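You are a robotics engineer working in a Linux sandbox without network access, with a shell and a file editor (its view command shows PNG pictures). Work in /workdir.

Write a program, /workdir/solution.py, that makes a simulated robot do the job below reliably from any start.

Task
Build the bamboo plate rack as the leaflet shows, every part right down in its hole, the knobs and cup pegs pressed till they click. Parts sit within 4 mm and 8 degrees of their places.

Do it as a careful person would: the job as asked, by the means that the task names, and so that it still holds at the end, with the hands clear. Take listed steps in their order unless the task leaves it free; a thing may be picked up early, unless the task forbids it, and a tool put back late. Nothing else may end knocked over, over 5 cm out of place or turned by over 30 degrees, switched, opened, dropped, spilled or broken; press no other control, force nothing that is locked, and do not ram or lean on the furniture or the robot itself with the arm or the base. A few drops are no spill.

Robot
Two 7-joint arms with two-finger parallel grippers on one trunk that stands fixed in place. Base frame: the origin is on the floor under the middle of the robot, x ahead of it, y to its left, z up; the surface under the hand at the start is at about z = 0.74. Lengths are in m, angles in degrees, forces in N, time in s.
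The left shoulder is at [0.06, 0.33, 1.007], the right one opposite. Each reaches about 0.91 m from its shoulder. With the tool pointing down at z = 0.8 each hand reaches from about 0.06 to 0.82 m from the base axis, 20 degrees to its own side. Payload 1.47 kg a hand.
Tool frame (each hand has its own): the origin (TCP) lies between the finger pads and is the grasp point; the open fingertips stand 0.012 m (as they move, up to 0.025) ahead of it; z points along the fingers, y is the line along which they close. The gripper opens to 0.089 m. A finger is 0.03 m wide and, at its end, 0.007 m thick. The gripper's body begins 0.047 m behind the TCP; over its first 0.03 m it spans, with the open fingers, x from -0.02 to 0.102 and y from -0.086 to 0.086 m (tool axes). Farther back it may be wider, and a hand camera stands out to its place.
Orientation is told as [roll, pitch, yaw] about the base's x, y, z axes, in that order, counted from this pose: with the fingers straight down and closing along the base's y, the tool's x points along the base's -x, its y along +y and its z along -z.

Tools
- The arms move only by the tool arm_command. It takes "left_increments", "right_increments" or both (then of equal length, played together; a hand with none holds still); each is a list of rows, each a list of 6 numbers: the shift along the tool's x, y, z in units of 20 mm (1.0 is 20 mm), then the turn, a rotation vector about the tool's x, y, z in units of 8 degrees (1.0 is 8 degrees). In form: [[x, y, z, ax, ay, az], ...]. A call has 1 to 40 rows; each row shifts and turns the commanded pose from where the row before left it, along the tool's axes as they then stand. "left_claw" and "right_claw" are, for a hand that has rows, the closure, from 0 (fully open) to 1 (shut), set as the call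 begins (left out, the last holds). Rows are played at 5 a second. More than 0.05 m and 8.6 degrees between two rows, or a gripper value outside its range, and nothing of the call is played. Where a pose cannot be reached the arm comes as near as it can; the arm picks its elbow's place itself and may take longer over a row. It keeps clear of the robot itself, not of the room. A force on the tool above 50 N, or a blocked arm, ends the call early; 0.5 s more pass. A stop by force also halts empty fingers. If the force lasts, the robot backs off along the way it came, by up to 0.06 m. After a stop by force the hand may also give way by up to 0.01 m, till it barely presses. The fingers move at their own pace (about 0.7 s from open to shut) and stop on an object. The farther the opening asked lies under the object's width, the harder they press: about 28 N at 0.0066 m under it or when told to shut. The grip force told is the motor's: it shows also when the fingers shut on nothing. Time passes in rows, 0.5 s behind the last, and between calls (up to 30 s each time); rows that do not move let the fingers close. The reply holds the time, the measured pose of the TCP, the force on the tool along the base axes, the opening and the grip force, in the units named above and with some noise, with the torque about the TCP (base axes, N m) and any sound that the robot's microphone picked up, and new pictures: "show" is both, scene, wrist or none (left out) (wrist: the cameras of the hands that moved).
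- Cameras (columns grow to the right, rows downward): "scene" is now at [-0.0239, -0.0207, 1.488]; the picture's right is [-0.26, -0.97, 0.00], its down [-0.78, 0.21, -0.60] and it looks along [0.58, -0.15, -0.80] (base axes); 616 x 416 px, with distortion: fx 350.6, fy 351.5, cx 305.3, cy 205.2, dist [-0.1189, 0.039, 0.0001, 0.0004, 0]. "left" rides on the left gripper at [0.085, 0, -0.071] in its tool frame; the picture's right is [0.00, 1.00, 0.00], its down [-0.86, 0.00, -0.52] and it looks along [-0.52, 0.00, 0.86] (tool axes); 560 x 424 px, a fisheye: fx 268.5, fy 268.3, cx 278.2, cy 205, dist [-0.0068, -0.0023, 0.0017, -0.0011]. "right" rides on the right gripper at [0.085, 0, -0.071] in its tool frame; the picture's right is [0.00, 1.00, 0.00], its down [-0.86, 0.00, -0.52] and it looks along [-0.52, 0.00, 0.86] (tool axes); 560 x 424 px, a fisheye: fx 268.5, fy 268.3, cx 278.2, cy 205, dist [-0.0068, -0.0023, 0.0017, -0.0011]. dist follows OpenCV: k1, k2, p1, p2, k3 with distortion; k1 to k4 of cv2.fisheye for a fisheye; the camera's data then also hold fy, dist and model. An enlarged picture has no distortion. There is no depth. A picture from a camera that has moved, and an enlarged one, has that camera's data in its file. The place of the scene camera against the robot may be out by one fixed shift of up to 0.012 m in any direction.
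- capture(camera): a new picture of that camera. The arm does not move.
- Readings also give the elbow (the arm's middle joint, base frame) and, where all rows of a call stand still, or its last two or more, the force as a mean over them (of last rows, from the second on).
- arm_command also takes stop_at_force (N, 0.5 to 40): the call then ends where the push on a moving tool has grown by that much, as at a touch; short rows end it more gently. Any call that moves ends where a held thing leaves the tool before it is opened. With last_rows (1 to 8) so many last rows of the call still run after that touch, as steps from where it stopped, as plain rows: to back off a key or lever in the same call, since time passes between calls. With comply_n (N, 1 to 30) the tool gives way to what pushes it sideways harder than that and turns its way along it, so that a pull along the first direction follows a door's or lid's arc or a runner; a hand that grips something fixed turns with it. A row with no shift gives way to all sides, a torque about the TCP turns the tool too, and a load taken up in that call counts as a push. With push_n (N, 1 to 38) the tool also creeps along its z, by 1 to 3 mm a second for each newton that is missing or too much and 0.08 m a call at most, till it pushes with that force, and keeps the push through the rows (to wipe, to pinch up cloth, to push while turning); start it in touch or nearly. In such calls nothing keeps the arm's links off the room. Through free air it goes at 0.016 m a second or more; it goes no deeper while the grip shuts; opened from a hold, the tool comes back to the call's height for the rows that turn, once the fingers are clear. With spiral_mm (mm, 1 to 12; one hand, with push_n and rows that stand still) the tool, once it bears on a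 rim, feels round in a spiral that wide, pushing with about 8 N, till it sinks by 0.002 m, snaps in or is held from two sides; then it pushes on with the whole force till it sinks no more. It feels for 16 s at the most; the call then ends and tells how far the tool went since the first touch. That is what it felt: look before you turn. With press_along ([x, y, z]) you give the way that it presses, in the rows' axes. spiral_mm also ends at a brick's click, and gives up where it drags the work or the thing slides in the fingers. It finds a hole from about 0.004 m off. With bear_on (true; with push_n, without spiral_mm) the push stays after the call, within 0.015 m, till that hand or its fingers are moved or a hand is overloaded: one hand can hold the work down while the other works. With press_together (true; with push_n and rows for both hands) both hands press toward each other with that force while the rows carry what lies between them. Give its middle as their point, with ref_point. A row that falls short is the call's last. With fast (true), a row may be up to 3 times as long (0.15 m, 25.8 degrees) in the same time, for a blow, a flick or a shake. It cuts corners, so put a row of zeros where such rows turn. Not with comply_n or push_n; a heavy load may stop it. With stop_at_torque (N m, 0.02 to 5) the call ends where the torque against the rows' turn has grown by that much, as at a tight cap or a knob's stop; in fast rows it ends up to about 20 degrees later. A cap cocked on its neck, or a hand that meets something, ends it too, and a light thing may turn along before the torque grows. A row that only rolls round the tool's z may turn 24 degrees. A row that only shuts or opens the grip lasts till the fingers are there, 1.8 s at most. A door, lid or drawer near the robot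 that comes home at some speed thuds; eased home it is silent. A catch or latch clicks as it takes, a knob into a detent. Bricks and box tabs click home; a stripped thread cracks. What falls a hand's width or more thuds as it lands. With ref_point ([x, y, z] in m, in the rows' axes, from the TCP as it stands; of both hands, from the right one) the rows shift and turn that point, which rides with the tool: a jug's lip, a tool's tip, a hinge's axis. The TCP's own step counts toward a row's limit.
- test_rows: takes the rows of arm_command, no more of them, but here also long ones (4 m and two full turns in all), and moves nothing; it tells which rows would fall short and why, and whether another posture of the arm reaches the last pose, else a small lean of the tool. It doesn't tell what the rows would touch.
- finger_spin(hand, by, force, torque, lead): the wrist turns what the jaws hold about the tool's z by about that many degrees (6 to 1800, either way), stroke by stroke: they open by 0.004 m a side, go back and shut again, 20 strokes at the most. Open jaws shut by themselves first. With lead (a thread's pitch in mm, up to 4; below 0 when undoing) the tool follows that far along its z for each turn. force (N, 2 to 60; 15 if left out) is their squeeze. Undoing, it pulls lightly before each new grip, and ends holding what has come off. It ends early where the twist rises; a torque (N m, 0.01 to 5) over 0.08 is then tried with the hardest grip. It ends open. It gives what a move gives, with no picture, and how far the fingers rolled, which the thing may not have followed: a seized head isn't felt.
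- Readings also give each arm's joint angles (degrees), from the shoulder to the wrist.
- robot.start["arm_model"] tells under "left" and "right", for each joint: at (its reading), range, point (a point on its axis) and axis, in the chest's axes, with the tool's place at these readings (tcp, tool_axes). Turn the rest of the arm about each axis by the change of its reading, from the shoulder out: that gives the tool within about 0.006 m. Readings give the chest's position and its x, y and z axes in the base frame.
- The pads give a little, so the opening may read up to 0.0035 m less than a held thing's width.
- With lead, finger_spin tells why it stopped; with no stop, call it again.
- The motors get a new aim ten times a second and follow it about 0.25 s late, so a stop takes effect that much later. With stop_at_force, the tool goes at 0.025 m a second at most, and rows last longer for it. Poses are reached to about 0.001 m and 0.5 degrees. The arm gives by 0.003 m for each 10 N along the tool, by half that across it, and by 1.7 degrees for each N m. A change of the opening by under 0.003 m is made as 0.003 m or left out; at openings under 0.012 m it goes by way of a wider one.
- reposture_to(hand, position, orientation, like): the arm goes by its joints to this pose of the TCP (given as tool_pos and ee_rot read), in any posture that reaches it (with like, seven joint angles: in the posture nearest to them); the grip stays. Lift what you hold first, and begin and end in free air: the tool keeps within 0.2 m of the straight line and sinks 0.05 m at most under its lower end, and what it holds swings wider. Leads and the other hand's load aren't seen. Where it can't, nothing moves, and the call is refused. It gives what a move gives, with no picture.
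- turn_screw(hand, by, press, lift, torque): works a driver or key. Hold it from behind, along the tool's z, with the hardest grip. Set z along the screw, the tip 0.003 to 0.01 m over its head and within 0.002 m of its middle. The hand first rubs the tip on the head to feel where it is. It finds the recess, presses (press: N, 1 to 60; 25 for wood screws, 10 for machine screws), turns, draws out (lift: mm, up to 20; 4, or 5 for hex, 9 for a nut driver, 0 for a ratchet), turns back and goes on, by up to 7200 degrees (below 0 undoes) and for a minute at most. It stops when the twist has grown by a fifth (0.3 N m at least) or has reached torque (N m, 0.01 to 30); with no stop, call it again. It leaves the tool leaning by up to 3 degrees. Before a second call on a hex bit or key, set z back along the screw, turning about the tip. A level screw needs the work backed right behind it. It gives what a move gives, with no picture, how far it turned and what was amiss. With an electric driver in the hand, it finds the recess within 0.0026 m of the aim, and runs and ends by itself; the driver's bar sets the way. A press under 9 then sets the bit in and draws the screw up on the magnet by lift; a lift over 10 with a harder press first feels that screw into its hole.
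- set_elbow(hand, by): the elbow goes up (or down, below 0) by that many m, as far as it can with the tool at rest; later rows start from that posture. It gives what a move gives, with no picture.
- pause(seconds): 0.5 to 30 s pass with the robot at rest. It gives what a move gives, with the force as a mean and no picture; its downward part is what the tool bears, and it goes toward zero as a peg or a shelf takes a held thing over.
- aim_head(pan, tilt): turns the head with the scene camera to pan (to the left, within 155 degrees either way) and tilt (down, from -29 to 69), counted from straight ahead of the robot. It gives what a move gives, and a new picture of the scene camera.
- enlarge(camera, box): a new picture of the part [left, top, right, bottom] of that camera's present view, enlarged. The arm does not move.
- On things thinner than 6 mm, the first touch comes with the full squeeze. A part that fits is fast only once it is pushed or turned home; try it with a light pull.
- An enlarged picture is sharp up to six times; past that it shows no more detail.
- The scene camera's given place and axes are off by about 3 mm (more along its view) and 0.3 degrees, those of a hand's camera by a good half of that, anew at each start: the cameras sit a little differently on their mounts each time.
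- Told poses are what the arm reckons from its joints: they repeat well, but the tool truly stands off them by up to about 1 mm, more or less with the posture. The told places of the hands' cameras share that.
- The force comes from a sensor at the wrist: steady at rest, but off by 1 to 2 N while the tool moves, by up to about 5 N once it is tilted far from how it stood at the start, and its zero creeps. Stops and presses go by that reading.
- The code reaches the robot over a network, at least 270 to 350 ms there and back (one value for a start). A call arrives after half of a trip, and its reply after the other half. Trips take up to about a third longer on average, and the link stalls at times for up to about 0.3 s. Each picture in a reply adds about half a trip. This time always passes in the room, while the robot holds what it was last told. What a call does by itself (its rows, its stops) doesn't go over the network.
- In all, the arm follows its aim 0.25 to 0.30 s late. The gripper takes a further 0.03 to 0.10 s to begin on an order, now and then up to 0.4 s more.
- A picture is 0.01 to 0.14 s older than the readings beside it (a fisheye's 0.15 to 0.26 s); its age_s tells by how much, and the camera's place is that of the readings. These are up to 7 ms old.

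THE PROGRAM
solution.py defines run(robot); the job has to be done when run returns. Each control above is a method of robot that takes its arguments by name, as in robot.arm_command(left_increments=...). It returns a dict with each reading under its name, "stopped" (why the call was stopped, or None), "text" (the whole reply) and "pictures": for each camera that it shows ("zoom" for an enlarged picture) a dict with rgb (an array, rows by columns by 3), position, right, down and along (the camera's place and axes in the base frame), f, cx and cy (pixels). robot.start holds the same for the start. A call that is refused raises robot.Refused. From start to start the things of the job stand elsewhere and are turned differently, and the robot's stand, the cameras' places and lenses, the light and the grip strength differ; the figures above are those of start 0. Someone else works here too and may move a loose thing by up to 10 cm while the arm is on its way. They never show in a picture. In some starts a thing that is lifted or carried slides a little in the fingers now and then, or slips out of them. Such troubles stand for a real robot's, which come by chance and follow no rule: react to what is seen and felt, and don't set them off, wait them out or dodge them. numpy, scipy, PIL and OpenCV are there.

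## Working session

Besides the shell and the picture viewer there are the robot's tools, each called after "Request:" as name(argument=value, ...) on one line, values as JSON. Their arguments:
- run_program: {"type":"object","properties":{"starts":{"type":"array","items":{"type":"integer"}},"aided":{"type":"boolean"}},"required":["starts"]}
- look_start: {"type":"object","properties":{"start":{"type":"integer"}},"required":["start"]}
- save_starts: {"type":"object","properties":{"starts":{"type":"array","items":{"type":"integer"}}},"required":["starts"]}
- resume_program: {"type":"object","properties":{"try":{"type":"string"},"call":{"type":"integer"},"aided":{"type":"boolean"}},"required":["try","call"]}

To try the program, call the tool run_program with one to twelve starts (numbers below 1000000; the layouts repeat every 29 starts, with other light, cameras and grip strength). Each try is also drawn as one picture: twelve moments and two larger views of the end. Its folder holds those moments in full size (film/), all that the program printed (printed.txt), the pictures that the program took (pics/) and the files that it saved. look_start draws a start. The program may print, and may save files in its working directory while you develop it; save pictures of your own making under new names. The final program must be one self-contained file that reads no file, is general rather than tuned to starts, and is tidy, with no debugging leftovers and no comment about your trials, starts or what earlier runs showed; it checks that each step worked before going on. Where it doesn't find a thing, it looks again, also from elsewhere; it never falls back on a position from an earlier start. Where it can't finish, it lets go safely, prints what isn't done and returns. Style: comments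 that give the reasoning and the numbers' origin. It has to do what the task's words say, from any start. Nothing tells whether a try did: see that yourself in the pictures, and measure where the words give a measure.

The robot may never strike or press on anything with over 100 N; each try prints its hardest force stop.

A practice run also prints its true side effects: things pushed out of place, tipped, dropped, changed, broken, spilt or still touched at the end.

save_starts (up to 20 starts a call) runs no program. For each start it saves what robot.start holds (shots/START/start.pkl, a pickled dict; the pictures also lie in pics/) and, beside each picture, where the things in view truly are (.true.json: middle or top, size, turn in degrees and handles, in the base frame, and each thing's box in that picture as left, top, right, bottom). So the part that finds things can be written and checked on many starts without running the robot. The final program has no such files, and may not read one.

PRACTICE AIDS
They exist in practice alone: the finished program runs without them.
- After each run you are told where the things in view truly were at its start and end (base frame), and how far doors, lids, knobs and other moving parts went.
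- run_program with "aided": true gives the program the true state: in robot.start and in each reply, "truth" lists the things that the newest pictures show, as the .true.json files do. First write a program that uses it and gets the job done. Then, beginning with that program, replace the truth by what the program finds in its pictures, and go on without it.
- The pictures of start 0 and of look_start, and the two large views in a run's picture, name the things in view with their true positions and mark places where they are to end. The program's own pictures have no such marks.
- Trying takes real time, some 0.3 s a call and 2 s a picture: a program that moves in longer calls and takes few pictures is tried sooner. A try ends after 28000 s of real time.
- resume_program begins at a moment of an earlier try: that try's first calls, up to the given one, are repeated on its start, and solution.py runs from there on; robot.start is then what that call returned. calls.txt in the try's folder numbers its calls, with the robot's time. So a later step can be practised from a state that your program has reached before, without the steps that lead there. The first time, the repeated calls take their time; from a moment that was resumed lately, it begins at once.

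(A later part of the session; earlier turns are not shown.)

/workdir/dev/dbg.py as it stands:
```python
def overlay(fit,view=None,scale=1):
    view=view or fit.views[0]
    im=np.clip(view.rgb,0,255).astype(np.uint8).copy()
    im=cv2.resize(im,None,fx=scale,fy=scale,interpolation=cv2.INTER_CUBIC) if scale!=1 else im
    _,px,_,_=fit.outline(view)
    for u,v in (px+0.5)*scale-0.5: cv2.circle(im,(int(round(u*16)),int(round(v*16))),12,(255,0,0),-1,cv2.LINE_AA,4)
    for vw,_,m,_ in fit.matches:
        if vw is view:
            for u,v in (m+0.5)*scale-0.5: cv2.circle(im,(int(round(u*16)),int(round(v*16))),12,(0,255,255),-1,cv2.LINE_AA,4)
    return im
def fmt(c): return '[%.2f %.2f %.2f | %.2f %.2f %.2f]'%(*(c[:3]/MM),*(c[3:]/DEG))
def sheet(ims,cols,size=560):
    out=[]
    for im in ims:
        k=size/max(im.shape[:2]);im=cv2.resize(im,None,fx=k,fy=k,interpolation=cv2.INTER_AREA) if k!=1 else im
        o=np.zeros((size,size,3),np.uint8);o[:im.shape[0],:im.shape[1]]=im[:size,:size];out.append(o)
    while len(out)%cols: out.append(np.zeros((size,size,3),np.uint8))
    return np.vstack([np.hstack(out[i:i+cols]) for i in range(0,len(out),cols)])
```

```bash
cd /workdir && sed -n 450,880p src/d_job.py
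```

```text
    top = placed_balls(part.pose, part.balls)[:, 2:].sum(axis=1).max()
    return max(top + 12 * MM - lowest(T, opening), 30 * MM)


# ----------------------------------------------------------------------------
# The job
# ----------------------------------------------------------------------------

# kind: of the part; parent: what it goes on; local: its pose there
Seat = namedtuple("Seat", "kind parent local")
Plan = namedtuple("Plan", "cost hand part grip turn opening")


class Job(Bench):
    def seats(self):
        """In the leaflet's order. The hoops go from right to left, so that the left hand never
        reaches over one."""
        return ([Seat(POSTS, self.frame, pose(*s, -POSTS.depth)) for s in POST_SEATS]
                + [Seat(RAILS, self.frame, pose(POST_SEATS[0][0], 0, POST_SHOULDER - POSTS.depth))]
                + [Seat(KNOBS, self.rail, pose(*h[:3])) for h in RAIL.post_holes]
                + [Seat(PEGS, self.rail, pose(h[0], h[1], h[2] - PEGS.depth)) for h in RAIL.peg_holes]
                + [Seat(HOOPS, self.frame, pose(*s, -HOOPS.depth)) for s in HOOP_SEATS[::-1]]
                + [Seat(POTS, self.frame, pose(*POT_SEAT, -POTS.depth))])

    def persist(self, action, *arguments, tries=8):
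        """Tries an action again and again, each time after looking for what was missed."""
        for remaining in reversed(range(tries)):
            try:
                return action(*arguments)
            except Trouble as trouble:
                if not remaining:
                    raise
                print(f"Trying again: {trouble}.")
                if trouble.thing is not None:
                    self.persist(self.look_for, trouble.thing, tries=2)

    def fill(self, seat):
        """Goes on from wherever an earlier attempt at this seat ended."""
        part = next((t for t in self.things if t.kind and t.seat is seat), None)
        if part is None:
            # A fallen part comes first. If it is out of reach, it may be free once its likes are gone.
            for _ in range(3):
                fallen = [t for t in self.things if t.kind is seat.kind and t.astray and t.lies]
                ready = any(h.load and not h.load.lies for h in self.hands)
                if ready or not any(self.stand_up(t, seat) for t in fallen):
                    break
            hand = next((h for h in self.hands if h.load), None) or self.take(self.choose(seat))
            part = hand.load
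            felt_home = self.put(hand, seat)
            if self.stands(hand, part) and felt_home:
                return
        self.push_home(part)

    # ---- taking a part ----

    def seat_strains(self, hand, seat, part, grip, higher=0.0):
        """The strain of putting the part in, for each of its turns."""
        kind, T, balls = seat.kind, seat.parent.pose @ seat.local, self.obstacles(part, seat.parent)
        return [strain(hand, T @ turn @ grip.pose, kind.depth + kind.hover + higher, grip.width + 10 * MM, balls)
                for turn in kind.turns]

    def round_about(self, part):
        """The obstacles, with the frame's wood exact: a part may lie hard by it, or between its bars."""
        return np.vstack([self.obstacles(part, self.frame), placed_balls(self.frame.pose, FRAME_WOOD)])

    def way_out(self, part):
        """The lift that frees a part, slanted if it has fallen under the rail or a hoop; or None."""
        lift = np.array([0, 0, part.sunk + 15 * MM])
        if not part.astray or part.sunk:
            return lift
        if not part.lies:                 # it may lean in a hole, where a straight lift would jam it
            lift = part.pose[:3, 2] * (part.kind.depth + 15 * MM)
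        own, balls = placed_balls(part.pose, part.balls), self.round_about(part)
        least = min(gap_between(own, balls), 0) - MM
        for length, slope, way in product(span(0, 0.1, 0.02), (1, 0.4, 0), ring(0, 0, 0, -1, 24)):
            shift = np.r_[lift + length * (way + [0, 0, slope]), 0]
            if headroom(own + shift, self.obstacles(part, self.frame)) > 4 * MM and all(
                    gap_between(own + some, balls) > least for some in span(0 * shift, shift, 5 * MM)):
                return shift[:3]
        return None

    def takes(self, part, grips):
        """Plans for each way that a hand can take the part."""
        balls, lift = self.round_about(part), self.way_out(part)
        if lift is None:
            return
        for hand, grip, turn in product(self.hands, grips, part.kind.turns):
            # The fingers feel for what a fallen part lies on, so they need no room there.
            T = moved(part.pose @ turn @ grip.pose, z=4 * MM * part.lies)
            if T[2, 2] > -np.cos(50 * DEG) or clearance(T, grip.width, balls) < 0:
                continue
            # They come down 18 mm wider than the part, or in a tight spot 5 mm wider.
            cost, opening = min((dislike + strain(hand, T, rise_over(part, T, opening), opening, balls), opening)
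                                for dislike, opening in ((0, grip.width + 18 * MM), (3, grip.width + 5 * MM)))
            if cost < np.inf and lift[:2].any():
                cost = max(cost, *(strain(hand, moved(T, *share * lift), 0, grip.width, balls) for share in (0.5, 1)))
            if cost < np.inf:
                crossing = np.clip(-5 * hand.sign * part.pose[1, 3], -0.5, 1)      # each arm keeps to its side
                failed = sum(np.linalg.norm((T - miss)[:3, 3]) < 7 * MM and abs(T[:3, 1] @ miss[:3, 1]) > 0.9
                             for miss in part.misses)
                yield Plan(cost + crossing + 5 * failed, hand, part, grip, turn, opening)

    def has_way(self, plan):
        _, hand, part, grip, turn, opening = plan
        T = part.pose @ turn @ grip.pose
        return self.route(hand, moved(T, z=rise_over(part, T, opening)), opening)

    def plans(self, part, seat):
        rests = {}
        for plan in self.takes(part, part.kind.grips):
            key = plan.hand, id(plan.grip)
            if key not in rests:
                rests[key] = min(self.seat_strains(plan.hand, seat, part, plan.grip))
            if rests[key] < np.inf:
                yield plan._replace(cost=plan.cost + plan.grip.cost + rests[key])

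    def choose(self, seat):
        """The easiest plan to which the way is clear. Of like parts one that has strayed comes first,
        then the two nearest, so that the camera needn't look past the others."""
        parts = [t for t in self.things if t.kind is seat.kind and t.seat is None]
        others = sorted((t for t in parts if not t.astray), key=lambda t: t.pose[0, 3])
        for some in ([t for t in parts if t.astray and not t.lies], others[:2], others[2:]):
            plans = sorted((plan for part in some for plan in self.plans(part, seat)), key=lambda plan: plan.cost)
            plan = next(filter(self.has_way, plans[:12]), None)
            if plan:
                return plan
        raise Trouble(f"no hand reaches both a {seat.kind.name} and its seat", parts[0])

    def sight(self, hand, part):
        """Measures a part, as it stands on the bench or in its stand, in an enlarged picture."""
        reach, has_front = 12 * MM, len(part.kind.turns) == 2
        view = hand.zoom(extent(part.pose, part.balls, reach))
        view.hidden = self.hider(hand, part, part.parent, floor=part.pose[2, 3] + part.sunk - 0.5 * MM)
        fit = Fit([view], part.kind.outline, part.pose,
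                  (5 * MM, 5 * MM, 0.3 * MM, 0.15 * DEG, 0.15 * DEG, 4 * DEG * has_front),
                  {0: reach, 1: reach, **({5: 5 * DEG} if has_front else {})})
        if fit.support < 0.5:
            raise Trouble(f"the {part.name} isn't where it was", part)
        if part.parent is not None:       # the stand is where its parts are
            part.parent.pose = level(fit.pose @ inv(part.local), TABLE)
        part.pose = fit.pose

    def take(self, plan):
        _, hand, part, grip, turn, opening = plan
        goal, lift = part.pose @ turn @ grip.pose, self.way_out(part)
        rise = rise_over(part, goal, opening)
        self.travel(hand, moved(goal, z=rise), opening)
        if not part.lies:                 # else it has just been measured
            self.sight(hand, part)
        goal = part.pose @ turn @ grip.pose
        hand.move(moved(goal, z=rise - 8 * MM), step=10 * MM)
        touched = hand.feel(moved(goal, z=-3 * MM), 3) if part.lies else hand.feel(goal, 5, step=5 * MM)
        before, hand.width = hand.now, grip.width
        blocked = touched and before[2, 3] > goal[2, 3] + 2 * MM * part.lies
        if not blocked:
            hand.grip(0)
        if blocked or not hand.holds():
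            part.misses.append(goal)
            hand.grip(opening)
            hand.move(moved(goal, z=rise), step=10 * MM)
            raise Trouble(f"the fingers {'were stopped short of' if blocked else 'missed'} the {part.name}", part)
        # The pads centre the part between them; along them it stays where it stood.
        offset = (inv(before) @ goal)[:3, 3] * [1, 0, 1]
        hand.load, hand.held, hand.source = part, pose(*offset) @ inv(grip.pose), moved(part.pose @ turn, *lift)
        hand.move(moved(hand.aim, *lift), step=6 * MM)
        return hand

    # ---- a part that has fallen over ----

    def clearings(self, part, lean):
        """Poses of the part at that lean, in up to three places with room round them."""
        balls, turn = self.obstacles(part), pose(yaw=90 * DEG * (part.kind is HOOPS))
        T = pose(pitch=lean) @ turn @ pose(z=-part.kind.shape.height / 2 * (lean > 60 * DEG))
        T = moved(T, z=TABLE - bottom(T, part.balls))

        def room(own):                    # the bench reaches 35 mm past the things on it; a hoop may overhang
            outside = (own[:, :2] @ self.ground[:, :2].T + self.ground[:, 2]).max()
            return min(gap_between(own, balls), (0.055 if part.kind is HOOPS else 0.035) - outside)

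        places = [level(self.frame.pose, 0) @ pose(x, y) for x in span(-0.16, 0, 0.02) for y in span(-0.3, 0.3, 0.025)]
        poses, used = [], []
        for place in sorted(places, key=lambda place: -room(np.array([[*place[:2, 3], TABLE, 0]]))):
            if len(used) < 3 and all(np.linalg.norm(place - other) > 0.06 for other in used):
                turned = [place @ pose(yaw=yaw * DEG) @ T for yaw in range(0, 360, 15)]
                turned = [option for option in turned if room(placed_balls(option, part.balls)) > 20 * MM]
                poses, used = poses + turned, used + [place] * bool(turned)
        return poses

    def plan_righting(self, part, seat):
        """The plan to take a lying part and the pose to set it down in: upright if any grip
        allows that, else lying as it is but where it is easy to take again; or None."""
        (grips, lean), balls = RIGHTING[part.kind], self.obstacles(part)

        def strain_at(stop, hand, grip):
            return strain(hand, moved(stop @ grip.pose, z=5 * MM), 25 * MM, grip.width + 18 * MM, balls)

        def onward(hand, grip):           # the hand that stands a hoop up takes it over the others to its seat
            if part.kind is not HOOPS or grip.cost == np.inf:
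                return grip.cost
            rolled = grip._replace(pose=rolls(grip.pose)[-1])
            return grip.cost + min(self.seat_strains(hand, seat, part, rolled, HOOP.height))

        def can_roll(plan, stop):
            rolling = part.kind is HOOPS and lean_of(stop) < 45 * DEG
            return not rolling or plan.hand.arm.follows([stop @ grip for grip in rolls(plan.grip.pose)])

        def options():
            best = {}                     # of each grip its easiest turn
            for plan in sorted(self.takes(part, grips), key=lambda plan: plan.cost):
                best.setdefault((plan.hand, id(plan.grip)), plan)
            takes = list(best.values())
            upright = sorted(((plan.cost + onward(plan.hand, plan.grip), plan) for plan in takes), key=itemgetter(0))
            stops = self.clearings(part, lean * DEG)
            yield [(cost + strain_at(stop, plan.hand, plan.grip), plan, stop)
                   for cost, plan in upright[:16] if cost < np.inf for stop in stops]
            seconds = [(hand, grip) for hand in self.hands for grip in grips if not grip.cost]
            seconds = [second for second in seconds if onward(*second) < np.inf]
            stops = [(stop, min((strain_at(stop, *second) for second in seconds), default=np.inf))
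                     for stop in self.clearings(part, 90 * DEG)]
            yield [(plan.cost + later + strain_at(stop, plan.hand, plan.grip), plan, stop)
                   for plan in takes[:20] for stop, later in stops if later < np.inf]

        for some in options():
            for cost, plan, stop in sorted(some, key=itemgetter(0)):
                if cost < np.inf and can_roll(plan, stop) and self.has_way(plan):
                    return plan, stop
        return None

    def stand_up(self, part, seat):
        """Moves a lying part a step nearer to standing; tells whether there was a way to."""
        hand = next((h for h in self.hands if h.load is part), None)
        if hand is not None:              # an earlier attempt broke off on the way
            self.put_back(hand)
        elif righting := self.plan_righting(part, seat):
            plan, stop = righting
            hand = self.take(plan)
            goal = stop @ inv(hand.held)
            self.travel(hand, moved(goal, z=25 * MM))
            hand.source = moved(stop, z=25 * MM)
            hand.feel(moved(goal, z=-10 * MM), 3)
            if part.kind is HOOPS and lean_of(stop) < 45 * DEG:
                self.roll_round_bar(hand)
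                return True
            self.let_go(hand)
        else:
            return False
        self.find_fallen(part)
        return True

    def roll_round_bar(self, hand):
        """A hoop can't stand by itself. So while its feet are pressed on the bench, the hand rolls
        round its bar. The pads' friction draws the bar up to 5 mm deeper between them, and the
        hand sinks as much."""
        part, hoop = hand.load, hand.aim @ hand.held
        goals = [moved(hoop @ grip, z=-(4 + k / 3) * MM) for k, grip in enumerate(rolls(inv(hand.held)))]
        for k in range(0, len(goals), 4):
            hand.move(*goals[k:k + 4], step=2 * MM)
            hand.held = inv(hand.now) @ hoop
            hand.raise_elbow()
        hand.move(moved(hand.aim, z=30 * MM), step=6 * MM, settle=2)
        part.pose = hoop

    # ---- putting it in ----

    def fit_in_hand(self, hand, views, floor=0.0):
        """Measures how the part sits between the fingers.

        It may have slid along them by some millimetres, and a hoop may have rolled about its
        bar, so fits are begun all along that way. One of them takes the place of the plain fit
        only if it lies on clearly sharper edges; the newest picture counts most.
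        """
        kind, T = hand.load.kind, views[-1].told @ inv(hand.mount)
        views = [view.as_from(views[-1], self.hider(hand, hand.load, floor=floor)) for view in views]
        axes, roll = T @ pose(z=15 * MM), {3: 4 * DEG} if kind is HOOPS else {}
        sigma = (0.7 * MM, 0.3 * MM, 2 * MM, (2 if roll else 0.4) * DEG, 2 * DEG, 0.3 * DEG)
        fits = [Fit(views, kind.outline, T @ hand.held, [0.3 * MM] * 3 + [0.3 * DEG] * 3, axes=axes)]
        fits += [Fit(views, kind.outline, T @ pose(z=slide) @ hand.held, sigma,
                     {0: 3 * MM, 2: 1.5 * MM, 4: 5 * DEG, **roll}, axes) for slide in span(-9 * MM, 9 * MM, 3 * MM)]
        best = max(fits, key=lambda fit: 0.015 * (fit is fits[0])
                   + np.average([fit.contrast(view) for view in views], weights=range(1, len(views) + 1)))
        hand.held = inv(T) @ best.pose

    def aim_at_seat(self, hand, seat, turn):
        """Looks from two heights at the part in the hand and at the holes round its seat."""
        kind, parent, local = seat
        holes = Holes(frame_holes() + [(*POT_SEAT, 0, 26 * MM)]) if parent is self.frame else RAILS.outline
        if kind is RAILS:                 # the rail hides the back bar, so go by the hoops' holes
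            area = np.array([[0.01, 0.08, 0], [0.01, -0.08, 0], [-0.07, 0, 0]])
        else:
            area = np.vstack([ring(*local[:2, 3], local[2, 3] + kind.depth, 0.03, 8),
                              holes.points[np.linalg.norm(holes.points[:, :2] - local[:2, 3], axis=1) < 0.075]])
        area, views = apply(parent.pose, area), []
        for height in (25 * MM, 0):
            self.travel(hand, moved(parent.pose @ local @ turn @ inv(hand.held), z=kind.depth + kind.hover + height))
            views.append(hand.zoom(np.vstack([area, extent(hand.now @ hand.held, hand.load.balls, 6 * MM)])))
            views[-1].hidden = self.hider(hand, parent, self.frame)
        self.fit_in_hand(hand, views)
        fit = Fit(views, holes, level(parent.pose, parent.pose[2, 3]),
                  (3 * MM, 3 * MM, 0.4 * MM, 0.1 * DEG, 0.1 * DEG, 0.5 * DEG),
                  {0: 7 * MM, 1: 7 * MM}, axes=pose(*area.mean(axis=0)))
        if fit.support < 0.5:
            raise Trouble("the rack isn't where it was", self.frame)
        parent.pose = fit.pose

    def put(self, hand, seat):
        """Feels the held part into its seat and lets go; tells whether it was felt to be home."""
        part, kind = hand.load, seat.kind
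        turn = kind.turns[np.argmin(self.seat_strains(hand, seat, part, Grip(inv(hand.held), hand.width)))]

        def goal(height=0.0):
            return moved(seat.parent.pose @ seat.local @ turn @ inv(hand.held), z=height)

        def gap():
            return hand.now[2, 3] - goal()[2, 3]

        for attempt in range(3):
            self.aim_at_seat(hand, seat, turn)
            hand.clicked = False
            hand.move(goal(kind.depth + 8 * MM), step=6 * MM, settle=1)
            hand.feel(goal(-16 * MM), 9)
            # A spiral may tip a tall part in the fingers, so that gets a second look first.
            if gap() > (3 * MM if kind is HOOPS else kind.catch) and (attempt or kind is HOOPS):
                hand.spiral((3 + attempt) * MM)
            if kind is PEGS and gap() < kind.catch:
                hand.press(goal(), 20, lambda: hand.clicked or gap() < -1.5 * MM)
            if kind.clicks and not hand.clicked:      # it may have slid up the fingers instead
                view = hand.zoom(extent(hand.now @ hand.held, part.balls, 6 * MM))
                self.fit_in_hand(hand, [view], floor=seat.parent.pose[2, 3] + RAIL.height - MM)
            if hand.clicked and kind.clicks or gap() < kind.catch:
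                break
            hand.move(moved(hand.aim, z=kind.depth + kind.hover - gap()), step=4 * MM)
        else:
            raise Trouble(f"the {kind.name} doesn't go in")
        felt_home = hand.clicked if kind.clicks else abs(gap()) < 2 * MM
        part.stand_in(seat.parent, seat.local @ turn, kind.depth)
        part.seat, part.astray, hand.load, opening = seat, False, None, hand.width + 10 * MM
        hand.grip(opening)
        hand.move(goal(rise_over(part, goal(), opening)), step=12 * MM, settle=3)
        return felt_home

    def stands(self, hand, part):
        """Whether a new picture shows the part in its seat. Its play lets it lean by up to 4 degrees."""
        kind, view = part.kind, hand.zoom(extent(part.pose, part.balls, 6 * MM))
        rim = part.pose @ pose(z=0 if kind in (RAILS, KNOBS) else kind.depth)
        view.hidden = self.hider(hand, part, part.parent, self.frame, floor=rim[2, 3] - 0.5 * MM)
        leans = {POSTS: (3, 4), HOOPS: (3,), PEGS: (3, 4)}.get(kind, ())
        fit = Fit([view], kind.outline, part.pose, (MM, MM, MM, 2 * DEG, 2 * DEG, 0.3 * DEG),
                  {k: 4 * DEG for k in leans} or {0: 2 * MM, 1: 2 * MM}, axes=rim)
        if fit.support > 0.5 and kind is not RAILS:
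            part.pose = fit.pose
        return fit.support > 0.5

    def push_home(self, part):
        """Presses a part down with the fingertips, and hears or feels whether it is then home.

        The pads alone hold only about 14 N along a part, and a knob's snap takes more.
        """
        kind, balls = part.kind, self.obstacles(part, part.parent)
        seated = part.parent.pose @ part.seat.local
        top = level(part.pose @ pose(z=kind.shape.height), seated[2, 3] + kind.shape.height)

        def cost(hand, T):                # the hand that is there already has just measured the part
            way = untwist(inv(hand.aim) @ T)
            return (strain(hand, moved(T, z=MM), kind.depth + 20 * MM, kind.spread, balls)
                    + 6 * np.linalg.norm(way[:3]) + 0.3 * np.linalg.norm(way[3:]))

        hand, goal = min(((h, top @ turn @ push) for h in self.hands for push in kind.pushes for turn in kind.turns),
                         key=lambda option: cost(*option))
        above = moved(goal, z=kind.depth + 8 * MM)
        self.travel(hand, moved(above, z=12 * MM), kind.spread)
        hand.grip(kind.spread)
        hand.clicked = False
        if hand.feel(moved(goal, z=-10 * MM), 4):
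            hand.press(goal, 35 if kind.clicks else 12, lambda: kind.clicks and hand.clicked)
        height = hand.now[2, 3] - goal[2, 3]
        hand.move(above, step=6 * MM)
        # The fingertips give, so a part that is home reads up to 3 mm low.
        if not (kind.clicks and hand.clicked or -6 * MM < height < 2 * MM):
            part.come_loose(level(part.pose, seated[2, 3] + max(height, 0)), max(kind.depth - height, 0))
            raise Trouble(f"the {kind.name} isn't right down")

    # ---- the end ----

    def let_go(self, hand):
        part, hand.load = hand.load, None
        part.pose = hand.aim @ hand.held
        hand.grip(hand.width + 10 * MM)
        back = hand.aim @ pose(z=-25 * MM)            # a leaning part slides off the lower finger
        hand.move(back, moved(back, z=rise_over(part, back, hand.opening)), step=8 * MM)

    def put_back(self, hand):
        """Sets a held part down where it was taken from, or else right below."""
        part = hand.load
        try:
            self.travel(hand, hand.source @ inv(hand.held))
        except Trouble:
            pass
        hand.feel(moved(hand.aim, z=TABLE - 5 * MM - bottom(hand.aim @ hand.held, part.balls)), 5)
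        self.let_go(hand)

    def clear_hands(self):
        for hand in self.hands:
            if hand.load is not None:
                self.put_back(hand)
        for hand in self.hands:
            self.go(hand, self.rest(hand))


def run(robot):
    job, done = Job(robot), 0
    seats = job.seats()
    try:
        job.survey()
        for hand in (job.right, job.left):
            job.persist(job.calibrate, hand)
        for seat in seats:
            job.persist(job.fill, seat)
            done += 1
    except (Trouble, robot.Refused) as trouble:
        print(f"Stopped: {trouble}.")
    try:
        job.clear_hands()
    except (Trouble, robot.Refused) as trouble:
        print(f"The hands aren't clear: {trouble}.")
    if done < len(seats):
        print("Not fitted:", ", ".join(seat.kind.name for seat in seats[done:]))
    else:
        print("The rack is built.")
```

```bash
cd /workdir && cat fits.sh; ls runs/038_start33* | head -20; ./fits.sh 038_start33 2 600 080 091 096
```

```text
#!/bin/bash
# fits.sh run cols size pattern...
d=$(ls -d /workdir/runs/$1* | head -1); c=$2; z=$3; shift 3; f=""; for p in "$@"; do f="$f $(ls -v $d/fit_$p*.jpg)"; done
python3 - $c $z $f <<'P'
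import sys,cv2,numpy as np
exec(open('/workdir/dev/dbg.py').read())
ims=[]
for f in sys.argv[3:]:
    im=cv2.imread(f);cv2.putText(im,f.split('fit_',1)[1][:-4],(5,25),0,0.8,(255,255,255),2);ims.append(im)
cv2.imwrite('/workdir/v/a.png',sheet(ims,int(sys.argv[1]),int(sys.argv[2])))
P
calls.txt
fallen_111.jpg
fallen_136.jpg
fallen_163.jpg
fallen_186.jpg
fallen_211.jpg
fallen_236.jpg
fallen_263.jpg
fallen_286.jpg
film
film.png
fit_019_1_calibrate.jpg
fit_022_2_calibrate.jpg
fit_025_3_calibrate.jpg
fit_030_4_calibrate.jpg
fit_033_5_calibrate.jpg
fit_036_6_calibrate.jpg
fit_041_7_sight.jpg
fit_051_8_hand0.jpg
fit_051_9_aim_at_seat.jpg
```

View /workdir/v/a.png

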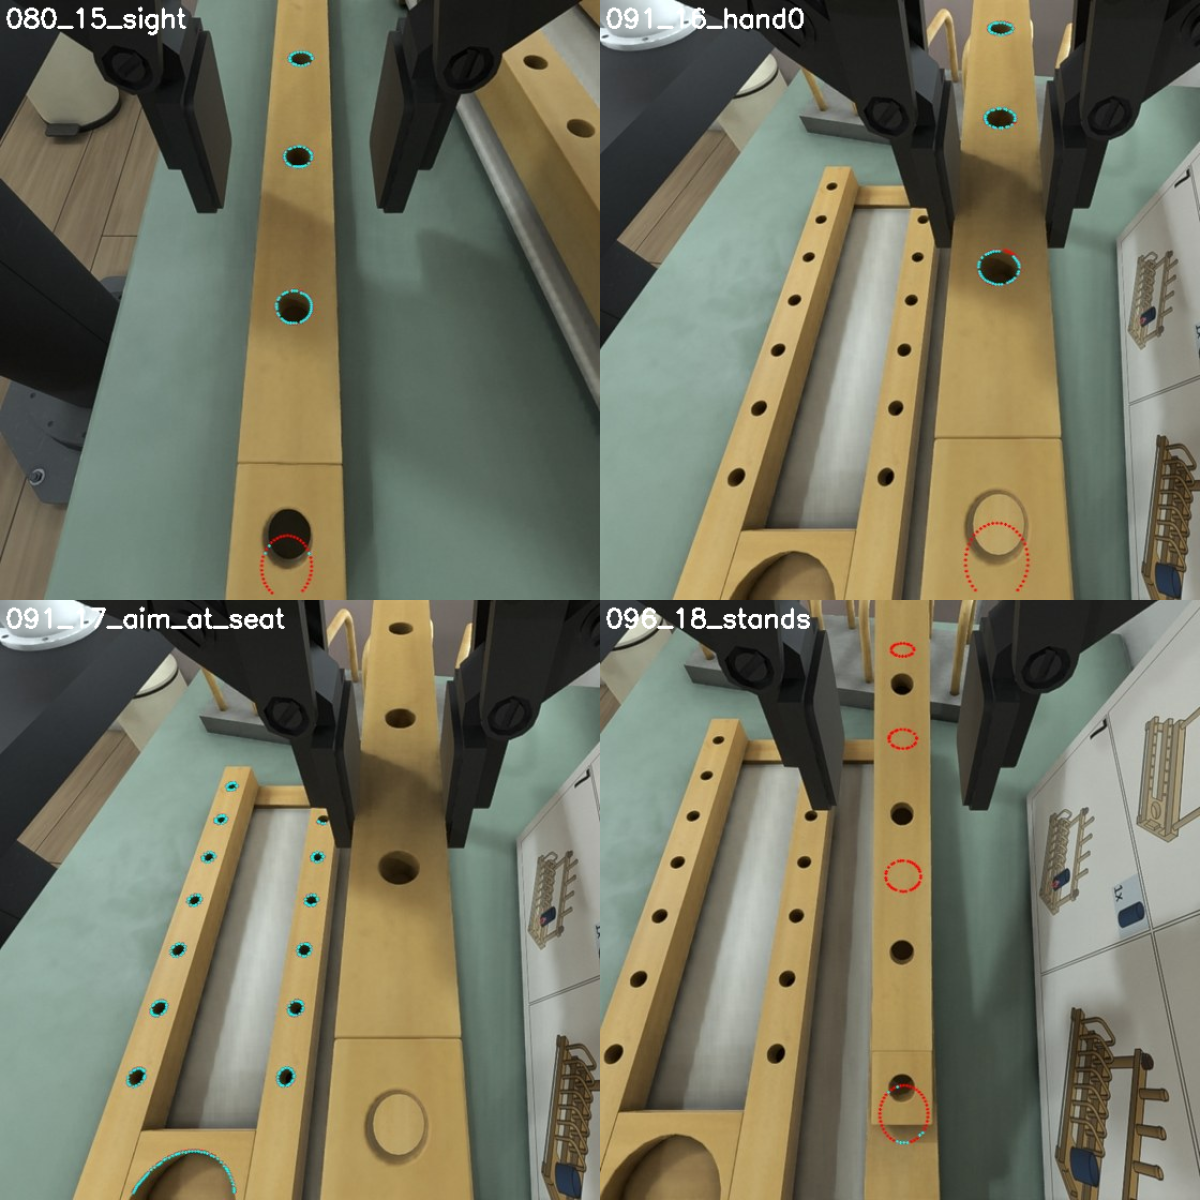

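```bash
cd /workdir && d=$(ls -d runs/038_start33*); head -30 $d/trace.txt | cut -c1-200 | grep -v " J \[" ; grep -n "rail" $d/printed.txt | head -5; ls $d | grep -v "^fit_\|^fallen_"; cat src/b_vision.py
```

```text
      miss [-0.15 -1.43 0.00 | -0.00 0.10 0.05]
5 capture {'camera': 'left'} 
      miss [0.42 -1.82 0.00 | -0.20 0.00 -0.09]
8 capture {'camera': 'left'} 
13 capture {'camera': 'right'} 
      miss [-1.21 -1.26 -0.40 | -0.00 0.10 0.20]
16 capture {'camera': 'right'} 
19 enlarge {'camera': 'right', 'box': [177, 41, 433, 297]} 
    fit_019_1_calibrate hole [0.37 0.52 0.91 | 0.09 0.11 0.63] sup 1.00 sw -0.23 n=306
22 enlarge {'camera': 'right', 'box': [173, 0, 423, 250]} 
    fit_022_2_calibrate hole [1.44 -0.91 1.09 | 0.16 -0.04 0.00] sup 1.00 sw -0.25 n=285
25 enlarge {'camera': 'right', 'box': [111, 0, 399, 288]} 
2:Trying again: the cup rail isn't right down.
3:Trying again: the cup rail isn't where it was.
4:Trying again: the fallen cup rail can't be found.
5:Stopped: the fallen cup rail can't be found.
6:Not fitted: cup rail, knob, knob, cup peg, cup peg, cup peg, cup peg, hoop, hoop, hoop, hoop, hoop, hoop, hoop, pot
calls.txt
film
film.png
log.pkl
pics
printed.txt
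solution.py
trace.txt


# ----------------------------------------------------------------------------
# Seeing
# ----------------------------------------------------------------------------

class View:
    """One picture and the pose of its camera (axes: right, down, along)."""

    def __init__(self, picture, correction=None):
        self.picture = picture
        self.told = np.eye(4)
        self.told[:3] = np.array([picture[k] for k in ("right", "down", "along", "position")]).T
        self.camera = self.told if correction is None else self.told @ correction
        self.rgb = np.asarray(picture["rgb"], np.float32)
        self.cache = {}
        self.hidden = None                # if set: hidden(eye, points) tells which can't be seen

    def as_from(self, other, hidden):
        """This picture as if taken from the other's place: right for what the hand holds."""
        view = copy.copy(self)
        view.told, view.camera, view.hidden = other.told, other.camera, hidden
        return view

    def project(self, points, camera=None):
        """Pixel (column, row) of points in the base frame."""
        return to_pixels(self.picture, apply(inv(self.camera if camera is None else camera), points))

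    def inside(self, pixels, border=3):
        rows, columns = self.rgb.shape[:2]
        return ((pixels > border) & (pixels < [columns - 1 - border, rows - 1 - border])).all(axis=-1)

    def shows(self, pixels):
        """Whether the room is seen there: in a hand's camera the gripper fills the picture's
        lower part, and the corners beyond 63 degrees are black."""
        if self.picture.get("model") != "fisheye":
            return self.inside(pixels, 0)
        u, v = pixels[..., 0] - self.picture["cx"], pixels[..., 1] - self.picture["cy"]
        fingers = (v > 35) & (np.abs(u) > 85) & (np.abs(u) < 100 + v)
        return self.inside(pixels, 0) & (np.hypot(u, v) < 285) & (v < 160) & ~fingers

    def pixel_size(self, point):
        """What one pixel spans at that point, in m."""
        return abs(apply(inv(self.camera), point)[2]) / self.picture["f"]

    def smooth(self, sigma):
        sigma = round(sigma * 2) / 2
        if sigma not in self.cache:
            self.cache[sigma] = cv2.GaussianBlur(self.rgb, (0, 0), sigma)
        return self.cache[sigma]

    def colours(self):
        """Maps from 0 to 1 of how much each pixel looks like each material.

        Light and colour cast vary, so colours are judged against the green bench.
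        """
        if "colours" not in self.cache:
            red, green, blue = np.log(self.smooth(0.5) + 8).transpose(2, 0, 1)
            greenness = np.where(green > np.log(45), 2 * green - red - blue - 2 * np.abs(red - blue), -9)
            bench = greenness >= np.percentile(greenness, 92)
            warm = red - blue - np.median((red - blue)[bench])
            bright = green - np.median(green[bench])
            reddish = red - green - np.median((red - green)[bench])

            def ramp(value, low, high):
                return np.clip((value - low) / (high - low), 0, 1).astype(np.float32)

            self.cache["colours"] = {
                "wood": ramp(warm, 0.15, 0.55) * ramp(bright, -1.0, -0.6),
                "knob": ramp(reddish, 0.2, 0.45) * ramp(bright, -0.35, -0.7),
                "pot": ramp(warm, -0.15, -0.45),
                "paper": ramp(reddish, 0.08, 0.18) * ramp(warm, 0.55, 0.35) * ramp(bright, -0.6, -0.3),
                "clutter": np.maximum(ramp(reddish, 0.08, 0.2), ramp(warm, -0.15, -0.3))}
        return self.cache["colours"]


def to_pixels(lens, p):
    """OpenCV's pinhole, radial or fisheye projection of points in the camera's axes."""
    if lens.get("model") == "fisheye":
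        off = np.hypot(p[..., 0], p[..., 1])
        angle = np.arctan2(off, p[..., 2])
        bent = angle * np.polyval([*lens["dist"][::-1], 1], angle ** 2)
        flat = p[..., :2] * (bent / np.maximum(off, 1e-9))[..., None]
    else:
        flat = p[..., :2] / np.maximum(p[..., 2:], 1e-3)
        if "dist" in lens:
            r2 = np.minimum((flat ** 2).sum(axis=-1, keepdims=True), 3)
            flat = flat * (1 + lens["dist"][0] * r2 + lens["dist"][1] * r2 ** 2)
    return flat * [lens["f"], lens.get("fy", lens["f"])] + [lens["cx"], lens["cy"]]


def sample(image, pixels):
    """The image at an array of pixels of shape (rows, columns, 2); 0 outside."""
    return cv2.remap(image, pixels.astype(np.float32), None, cv2.INTER_LINEAR)


def search(views, groups, region, yaws, taken=()):
    """Coarse search for a level pose at which each of the groups (colour, points, weight)
    shows its colour, or doesn't if its weight is below 0.

    The points' z is their true height. Places within 20 mm of the poses `taken` are left out.
    Returns (score, pose); a score of 1 is a perfect match.
    """
    cell = 2 * MM
    points = np.vstack([g for _, g, _ in groups])
    weights = np.concatenate([np.full(len(g), w / len(g), np.float32) for _, g, w in groups])
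    keys = [(colour, round(z / (2 * cell)) * 2 * cell) for colour, g, _ in groups for z in g[:, 2]]
    pad = int(np.hypot(points[:, 0], points[:, 1]).max() / cell) + 2
    (x0, x1), (y0, y1) = region
    nx, ny = int((x1 - x0) / cell) + 1, int((y1 - y0) / cell) + 1
    X, Y = np.meshgrid(x0 + cell * np.arange(-pad, nx + pad), y0 + cell * np.arange(-pad, ny + pad), indexing="ij")
    layers = {}                           # the pictures laid onto each level, averaged
    for colour, z in set(keys):
        pixels = [v.project(np.stack([X, Y, np.full_like(X, z)], axis=-1)) for v in views]
        seen = [v.shows(p) for v, p in zip(views, pixels)]
        total = sum(sample(v.colours()[colour], p) * s for v, p, s in zip(views, pixels, seen))
        layers[colour, z] = (total / np.maximum(sum(seen), 1)).astype(np.float32)
    best, best_yaw = np.full((nx, ny), -9, np.float32), np.zeros((nx, ny))
    for yaw in yaws:
        cells = np.round(apply(pose(yaw=yaw), points)[:, :2] / cell).astype(int) + pad
        score = np.zeros((nx, ny), np.float32)
        for (i, j), key, weight in zip(cells, keys, weights):
            score += weight * layers[key][i:i + nx, j:j + ny]
        best_yaw[score > best] = yaw
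        best = np.maximum(best, score)
    best = cv2.GaussianBlur(best, (0, 0), 0.7)
    for T in taken:
        best[np.hypot(X - T[0, 3], Y - T[1, 3])[pad:-pad, pad:-pad] < 20 * MM] = -9
    i, j = np.unravel_index(best.argmax(), best.shape)
    return float(best[i, j]), pose(x0 + i * cell, y0 + j * cell, TABLE, best_yaw[i, j])


def edge_strength(look, outer, inner, level):
    """How strongly the step from colour `inner` to `outer`, as a share of the colour `level`
    round there, speaks for the thing's edge."""
    step = (outer - inner) / (level + 25)
    light, cool = (step[..., 0] + step[..., 1]) / 2, step[..., 2] - step[..., 0]
    if look == "hole":                    # the face round a hole is lighter than its wall
        return np.maximum(light, 0)
    if look == "knob":                    # knobs are darker and redder than all but the fingers
        return np.maximum(step[..., 1], 0) + 0.5 * np.maximum(cool, 0)
    if look == "pot":
        return np.maximum(-cool, 0) + 0.5 * np.abs(light)
    return np.maximum(cool, 0) + 0.5 * np.abs(light)


def edge_score(look, image, pixels, step):
    """Edge strength from 0 to 1. It levels off, so that a faint edge all round (wood before
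    wood, about 0.08) beats a strong one on a short stretch."""
    outer, inner = sample(image, pixels + step), sample(image, pixels - step)
    strength = edge_strength(look, outer, inner, (outer + inner) / 2)
    return strength / (strength + 0.08)


class Fit:
    """Fits a shape's outline to the edges in some views.

    The pose may change from `guess` along and about the axes of the pose `axes`, by about
    `sigma` (three shifts, three turns). `scan` {index: half range} names those of the six
    that are first tried out in a grid.
    Results: `pose`; `support`, the share of the outline that has an edge under it; `matches`,
    the edge points for the camera calibration.
    """

    def __init__(self, views, shape, guess, sigma, scan=None, axes=None):
        self.views, self.shape, self.guess = views, shape, guess
        self.axes = pose(*guess[:3, 3]) if axes is None else axes
        self.sigma = np.maximum(np.array(sigma, float), 1e-6)
        self.change = np.zeros(6)
        self.support, self.swell, self.matches = 0.0, 0.0, []
        if scan:
            self.scan(scan)
        for reach in (1.6 * MM, 1.0 * MM, 0.6 * MM, 0.6 * MM):
            self.refine(reach)
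        self.pose = self.posed(self.change)

    def posed(self, change):
        return self.axes @ twist(change) @ inv(self.axes) @ self.guess

    def outline(self, view):
        """The outline as it now lies in a view: points, pixels, normals in the picture, and
        how far the pixels move for a change of each of the six."""
        T, eye = self.posed(self.change), view.camera[:3, 3]
        points, normals, tangents = self.shape.outline(apply(inv(T), eye))
        pixels = view.project(apply(T, points))
        keep = view.inside(pixels, 6)
        if view.hidden is not None:
            keep &= ~view.hidden(eye, apply(T, points))
        _, first = np.unique(np.round(pixels[keep] / 3), axis=0, return_index=True)
        points, normals, tangents, pixels = (a[keep][first] for a in (points, normals, tangents, pixels))
        along = unit(view.project(apply(T, points + 1e-4 * tangents)) - pixels)
        across = along[:, ::-1] * [1, -1]
        outward = view.project(apply(T, points + 1e-4 * normals)) - pixels
        across *= np.sign((across * outward).sum(axis=1, keepdims=True))
        motion = np.stack([view.project(apply(self.posed(self.change + d), points)) - pixels
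                           for d in 1e-4 * np.eye(6)], axis=-1) / 1e-4
        return points, pixels, across, motion

    def scan(self, ranges):
        outlines = [(v, self.outline(v)) for v in self.views]
        outlines = [(v, o) for v, o in outlines if len(o[0])]
        if not outlines:
            return
        # Steps that move the outline by about 0.8 mm, over a picture blurred to match.
        blur = max(1.0, 0.5 * MM / outlines[0][0].pixel_size(self.guess[:3, 3]))
        motion = np.vstack([o[3] for _, o in outlines])
        pace = np.sqrt((motion ** 2).sum(axis=1).mean(axis=0)) + 1e-9
        counts = {k: min(int(np.ceil(r * pace[k] / (1.6 * blur))), 20) for k, r in ranges.items()}
        grid = np.meshgrid(*[np.linspace(-ranges[k], ranges[k], 2 * counts[k] + 1) if k in ranges else [0.0]
                             for k in range(6)])
        trials = np.stack([g.ravel() for g in grid], axis=1)
        score = np.zeros(len(trials))
        for view, (_, pixels, across, motion) in outlines:
            some = slice(None, None, max(1, len(pixels) // 150))
            for k in range(0, len(trials), 4000):
                at = pixels[some] + np.einsum("pij,tj->tpi", motion[some], trials[k:k + 4000])
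                edges = edge_score(self.shape.look, view.smooth(blur), at, blur * across[some])
                score[k:k + 4000] += (edges * view.inside(at, 2 * blur)).mean(axis=1)
        self.change = trials[score.argmax()]

    def contrast(self, view):
        """From 0 to 1, how sharp the picture's edges are right under the fitted outline."""
        _, pixels, across, _ = self.outline(view)
        if not len(pixels):
            return 0.0
        size = view.pixel_size(self.pose[:3, 3])
        blur, at = max(1.0, 0.2 * MM / size), (pixels + across * self.swell / size)[None]
        return edge_score(self.shape.look, view.smooth(blur), at, blur * across).mean()

    def refine(self, reach):
        rows, offsets, weights, edges = [], [], [], []
        for view in self.views:
            points, pixels, across, motion = self.outline(view)
            if not len(points):
                continue
            size = view.pixel_size(apply(self.posed(self.change), points.mean(axis=0)))
            width = max(reach / size, 2.0)
            steps = np.arange(-np.ceil(width) - 1.5, np.ceil(width) + 1.6, 0.5)
            colours = sample(view.smooth(1.0), pixels[:, None] + steps[:, None] * across[:, None])
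            strength = edge_strength(self.shape.look, colours[:, 4:], colours[:, :-4], colours.mean(axis=1)[:, None])
            steps = steps[2:-2]
            # Of the peaks along each normal take the best, preferring near ones.
            peak = (strength[:, 1:-1] >= strength[:, :-2]) & (strength[:, 1:-1] > strength[:, 2:])
            merit = peak * strength[:, 1:-1] / (strength[:, 1:-1] + 0.1) * np.exp(-0.5 * (steps[1:-1] / width) ** 2)
            k, n = merit.argmax(axis=1) + 1, np.arange(len(points))
            a, b, c = strength[n, k - 1], strength[n, k], strength[n, k + 1]
            offset = steps[k] + 0.25 * (a - c) / np.minimum(a - 2 * b + c, -1e-9)
            found = (merit.max(axis=1) > 0) & (b > 0.03)
            offset *= found
            # An edge is good to about 0.1 mm (round parts have facets), or a third of a pixel.
            # A seventh unknown swells the whole outline, for blur and for errors in the sizes.
            noise = max(0.1 * MM / size, 0.3)
            rows.append(np.c_[np.einsum("pi,pij->pj", across, motion), np.full(len(points), 1 / size)] / noise)
            offsets.append(offset / noise)
            weights.append(found * b / (b + 0.1))
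            edges.append((view, points, pixels + offset[:, None] * across, across))
        if not rows:
            return
        rows, offsets, weights = np.vstack(rows), np.concatenate(offsets), np.concatenate(weights)
        stiffness, step = np.r_[self.sigma, 0.2 * MM] ** -2, np.zeros(7)
        for width in np.array([1.4, 1.0, 0.7, 0.5, 0.35]) * reach / (0.1 * MM):
            # Neighbouring points err alike, so four of them count as one.
            w = weights / 4 / (1 + ((offsets - rows @ step) / width) ** 2) ** 2
            normal = rows.T @ (rows * w[:, None]) + np.diag(stiffness)
            step = np.linalg.solve(normal, rows.T @ (w * offsets) - np.r_[self.change, 0] * stiffness)
        self.change, self.swell = self.change + step[:6], step[6]
        close = (weights > 0) & (np.abs(offsets - rows @ step) < 3)
        self.support = float(close.mean())
        parts = np.split(close, np.cumsum([len(e[1]) for e in edges])[:-1])
        self.matches = [(e[0], *(a[good] for a in e[1:])) for e, good in zip(edges, parts)]


def frame_holes(posts=(0, 1), hoops=range(7)):
    """The frame's holes for those posts and hoops."""
    holes = [(*POST_SEATS[k], 0, 9.5 * MM) for k in posts]
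    return holes + [(HOOP_SEATS[k][0] + s * HOOP.half, HOOP_SEATS[k][1], 0, 4.5 * MM) for k in hoops for s in (-1, 1)]


def find_frame(views, region):
    """Its three bars are wood; the gaps between them, its holes and its surroundings are not."""
    def line(x, y0, y1):
        return span([x * MM, y0 * MM, FRAME_TOP], [x * MM, y1 * MM, FRAME_TOP], 18 * MM)

    bars = np.vstack([line(x, -160, 164) for x in (-78, -62, 2, 18, 62, 82)])
    gaps = np.vstack([line(x, -75, 125) for x in (-48, -20, 29, 40)])
    ends = np.array([[x * MM, y * MM, FRAME_TOP] for x in (-70, 10, 72) for y in (-182, 182)])
    holes = np.array(frame_holes())[:, :3] + [0, 0, FRAME_TOP]
    groups = [("wood", bars, 1)] + [("wood", g, -1 / 3) for g in (gaps, ends, holes)]
    score, T = search(views, groups, region, span(-45 * DEG, 45 * DEG, 1.5 * DEG))
    return score, moved(T, z=FRAME_TOP - TABLE)


def find_rail(views, region):
    top = TABLE + RAIL.height
    face = np.vstack([span([x * MM, -0.16, top], [x * MM, 0.16, top], 20 * MM) for x in (-9, 9)])
    flanks = np.vstack([span([x * MM, -0.16, top], [x * MM, 0.16, top], 20 * MM) for x in (-24, 24)])
    ends = np.array([[0, y, top] for y in (-0.177, 0.177)])
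    holes = np.array(RAIL.post_holes + RAIL.peg_holes)[:, :3] + [0, 0, TABLE]
    groups = [("wood", face, 1)] + [("wood", g, -1 / 3) for g in (flanks, ends, holes)]
    return search(views, groups, region, span(-90 * DEG, 90 * DEG, 1.5 * DEG))


def find_stand(views, region, items):
    """Finds a stand by the parts [(shape, spot), ...] that are in it."""
    inside, outside = [], []
    for shape, spot in items:
        axis = apply(moved(spot, z=TABLE), shape.balls[::3, :3])
        axis = axis[axis[:, 2] > TABLE + STAND_TOP + 5 * MM]
        inside.append(axis)
        gap = shape.balls[:, 3].max() + 7 * MM
        outside += [axis[::2] + d for d in ([gap, 0, 0], [-gap, 0, 0], [0, gap, 0], [0, -gap, 0])]
    groups = [("wood", np.vstack(inside), 1), ("wood", np.vstack(outside), -1)]
    return search(views, groups, region, span(-40 * DEG, 40 * DEG, 2 * DEG))


def find_knob(views, region, taken):
    """A dark red spot of a knob's size with bare bench round it."""
    z = TABLE + KNOB.height / 2
    inside = np.vstack([ring(0, 0, z, r * MM, n) for r, n in ((3, 4), (8, 10))])
    outside = ring(0, 0, z, 20 * MM, 16)
    groups = [("knob", inside, 1), ("knob", outside, -0.5), ("clutter", outside, -0.5)]
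    return search(views, groups, region, [0], taken)


def find_pot(views, region):
    """Goes by the upper half: the glossy lower half mirrors the bench."""
    top = TABLE + POT.height
    inside = np.vstack([ring(0, 0, z, 21 * MM, 12) for z in (top, top - 25 * MM)])
    return search(views, [("pot", inside, 1), ("pot", ring(0, 0, top, 31 * MM, 24), -1)], region, [0])


def find_leaflet(views, region):
    """The sheet's lowest strip is white, with green bench before it and beside it."""
    def line(x, z, y0, y1):
        return span([x + z * np.tan(LEAFLET_LEAN), y0, TABLE + z], [x + z * np.tan(LEAFLET_LEAN), y1, TABLE + z], 0.02)

    sheet = np.vstack([line(0, z, -0.2, 0.2) for z in (5 * MM, 12 * MM)])
    ends = np.vstack([line(0, z, y, y + 0.015) for z in (10 * MM, 25 * MM) for y in (-0.23, 0.215)])
    groups = [("paper", sheet, 1), ("paper", line(-6 * MM, 0, -0.2, 0.2), -1), ("paper", ends, -0.5)]
    return search(views, groups, region, span(-6 * DEG, 6 * DEG, 1.5 * DEG))


def mark_strays(view, colour, known):
    """Gives the view a map "stray": that colour, where none of the known balls accounts for it."""
    stray = view.colours()[colour].copy()
    depths = apply(inv(view.camera), known[:, :3])[:, 2]
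    known, depths = known[depths > 0.05], depths[depths > 0.05]
    for pixel, radius in zip(view.project(known[:, :3]), (known[:, 3] + 4 * MM) * view.picture["f"] / depths):
        cv2.circle(stray, pixel.round().astype(int).tolist(), int(radius + 1), 0, -1)
    view.colours()["stray"] = stray


def stray_groups(shape, T):
    """Groups for `search` of a part at pose T. Wood before known wood counts a third, so the
    score is 0.33 on any known wood and 1 for a part that lies clear of it."""
    balls, ways = placed_balls(T, shape.balls)[:, None], ring(0, 0, 0, 1, 8)
    inside = (balls[..., :3] + 0.6 * balls[..., 3:] * ways).reshape(-1, 3)
    outside = (balls[..., :3] + (balls[..., 3:] + 5 * MM) * ways).reshape(-1, 3)
    outside = outside[(np.linalg.norm(outside[:, :2] - balls[..., :2], axis=2) > balls[..., 3] + 3 * MM).all(axis=0)]
    inside, outside = [np.random.default_rng(0).permutation(points)[:70] for points in (inside, outside)]
    return [("stray", inside, 2 / 3), (shape.look, inside, 1 / 3), ("stray", outside, -2 / 3)]


def stray_share(views, shape, T):
    """The share of the part at pose T that shows as stray."""
    inside = stray_groups(shape, T)[0][1][None]
    return np.mean([sample(view.colours()["stray"], view.project(inside)) for view in views])


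def find_stray(views, shape, region, sectors):
    """(score, pose), best first, of a part that stands or lies level on the bench, on a stand or
    on the frame; one for each of those and for each sector of turns."""
    found = []
    for floor in (TABLE, TABLE + STAND_TOP, FRAME_TOP):
        for lean in (0, 90 * DEG):
            T = pose(pitch=lean) @ pose(z=-shape.height / 2, yaw=90 * DEG * (shape is HOOP))
            T = moved(T, z=floor - bottom(T, shape.balls))
            all_round = lean or not isinstance(shape, Turned)
            for yaws in np.split(np.arange(0, 360, 5) * DEG, sectors) if all_round else [[0]]:
                score, place = search(views, stray_groups(shape, T), region, yaws)
                found.append((score, moved(place, z=-TABLE) @ T))
    return sorted(found, key=lambda option: -option[0])


def tip_stray(views, shape, T):
    """The pose near T, tipped by up to 40 degrees, at which the colours match best."""
    groups, middle = stray_groups(shape, T), apply(T, [0, 0, shape.height / 2])

    def mismatch(changes):
        turns, total = Rotation.from_rotvec(changes[3:].T).as_matrix(), 0
        for colour, points, weight in groups:
            at = np.einsum("sij,pj->spi", turns, points - middle) + (middle + changes[:3].T)[:, None]
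            total -= weight * sum(sample(v.colours()[colour], v.project(at)).mean(axis=1) for v in views)
        return total

    reach = np.array([15 * MM, 15 * MM, 25 * MM, 40 * DEG, 40 * DEG, 15 * DEG])
    change = differential_evolution(mismatch, np.c_[-reach, reach], x0=np.zeros(6), maxiter=60, seed=0,
                                    polish=False, vectorized=True, updating="deferred").x
    return pose(*middle) @ twist(change) @ pose(*-middle) @ T


def which_way_up(views, shape, T):
    """The pose T or the upturned one: the rail and a knob have much the same outline either way.

    Blind holes tell. Those for the pegs are at least 5 % darker than the rail, even seen at a
    slant; a knob's bore is 80 % darker than its rim, twice what its gloss accounts for.
    """
    if shape is RAIL:
        mouths, face, aside, slant, dark, pivot = np.array(RAIL.peg_holes)[:, :3], 1, 20 * MM, 0.1, 0.05, 8 * MM
    else:
        mouths, face, aside, slant, dark, pivot = np.zeros((1, 3)), -1, 8.5 * MM, 0.7, 0.55, 6.5 * MM
    spots = mouths + span([-5 * MM, 0, 0], [5 * MM, 0, 0], MM)[:, None]

    def evidence(T, view):
        if face * unit(apply(inv(T), view.camera[:3, 3]) - mouths.mean(axis=0))[2] < slant:
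            return 0.0
        holes, wood = [sample(view.smooth(1.0)[..., 0], view.project(apply(T, spots + [0, y, 0]))) for y in (0, aside)]
        return 1 - dark - np.median((holes + 1) / (wood + 1), axis=1).min()

    return max(T, T @ pose(z=2 * pivot, pitch=np.pi), key=lambda T: sum(evidence(T, view) for view in views))
```

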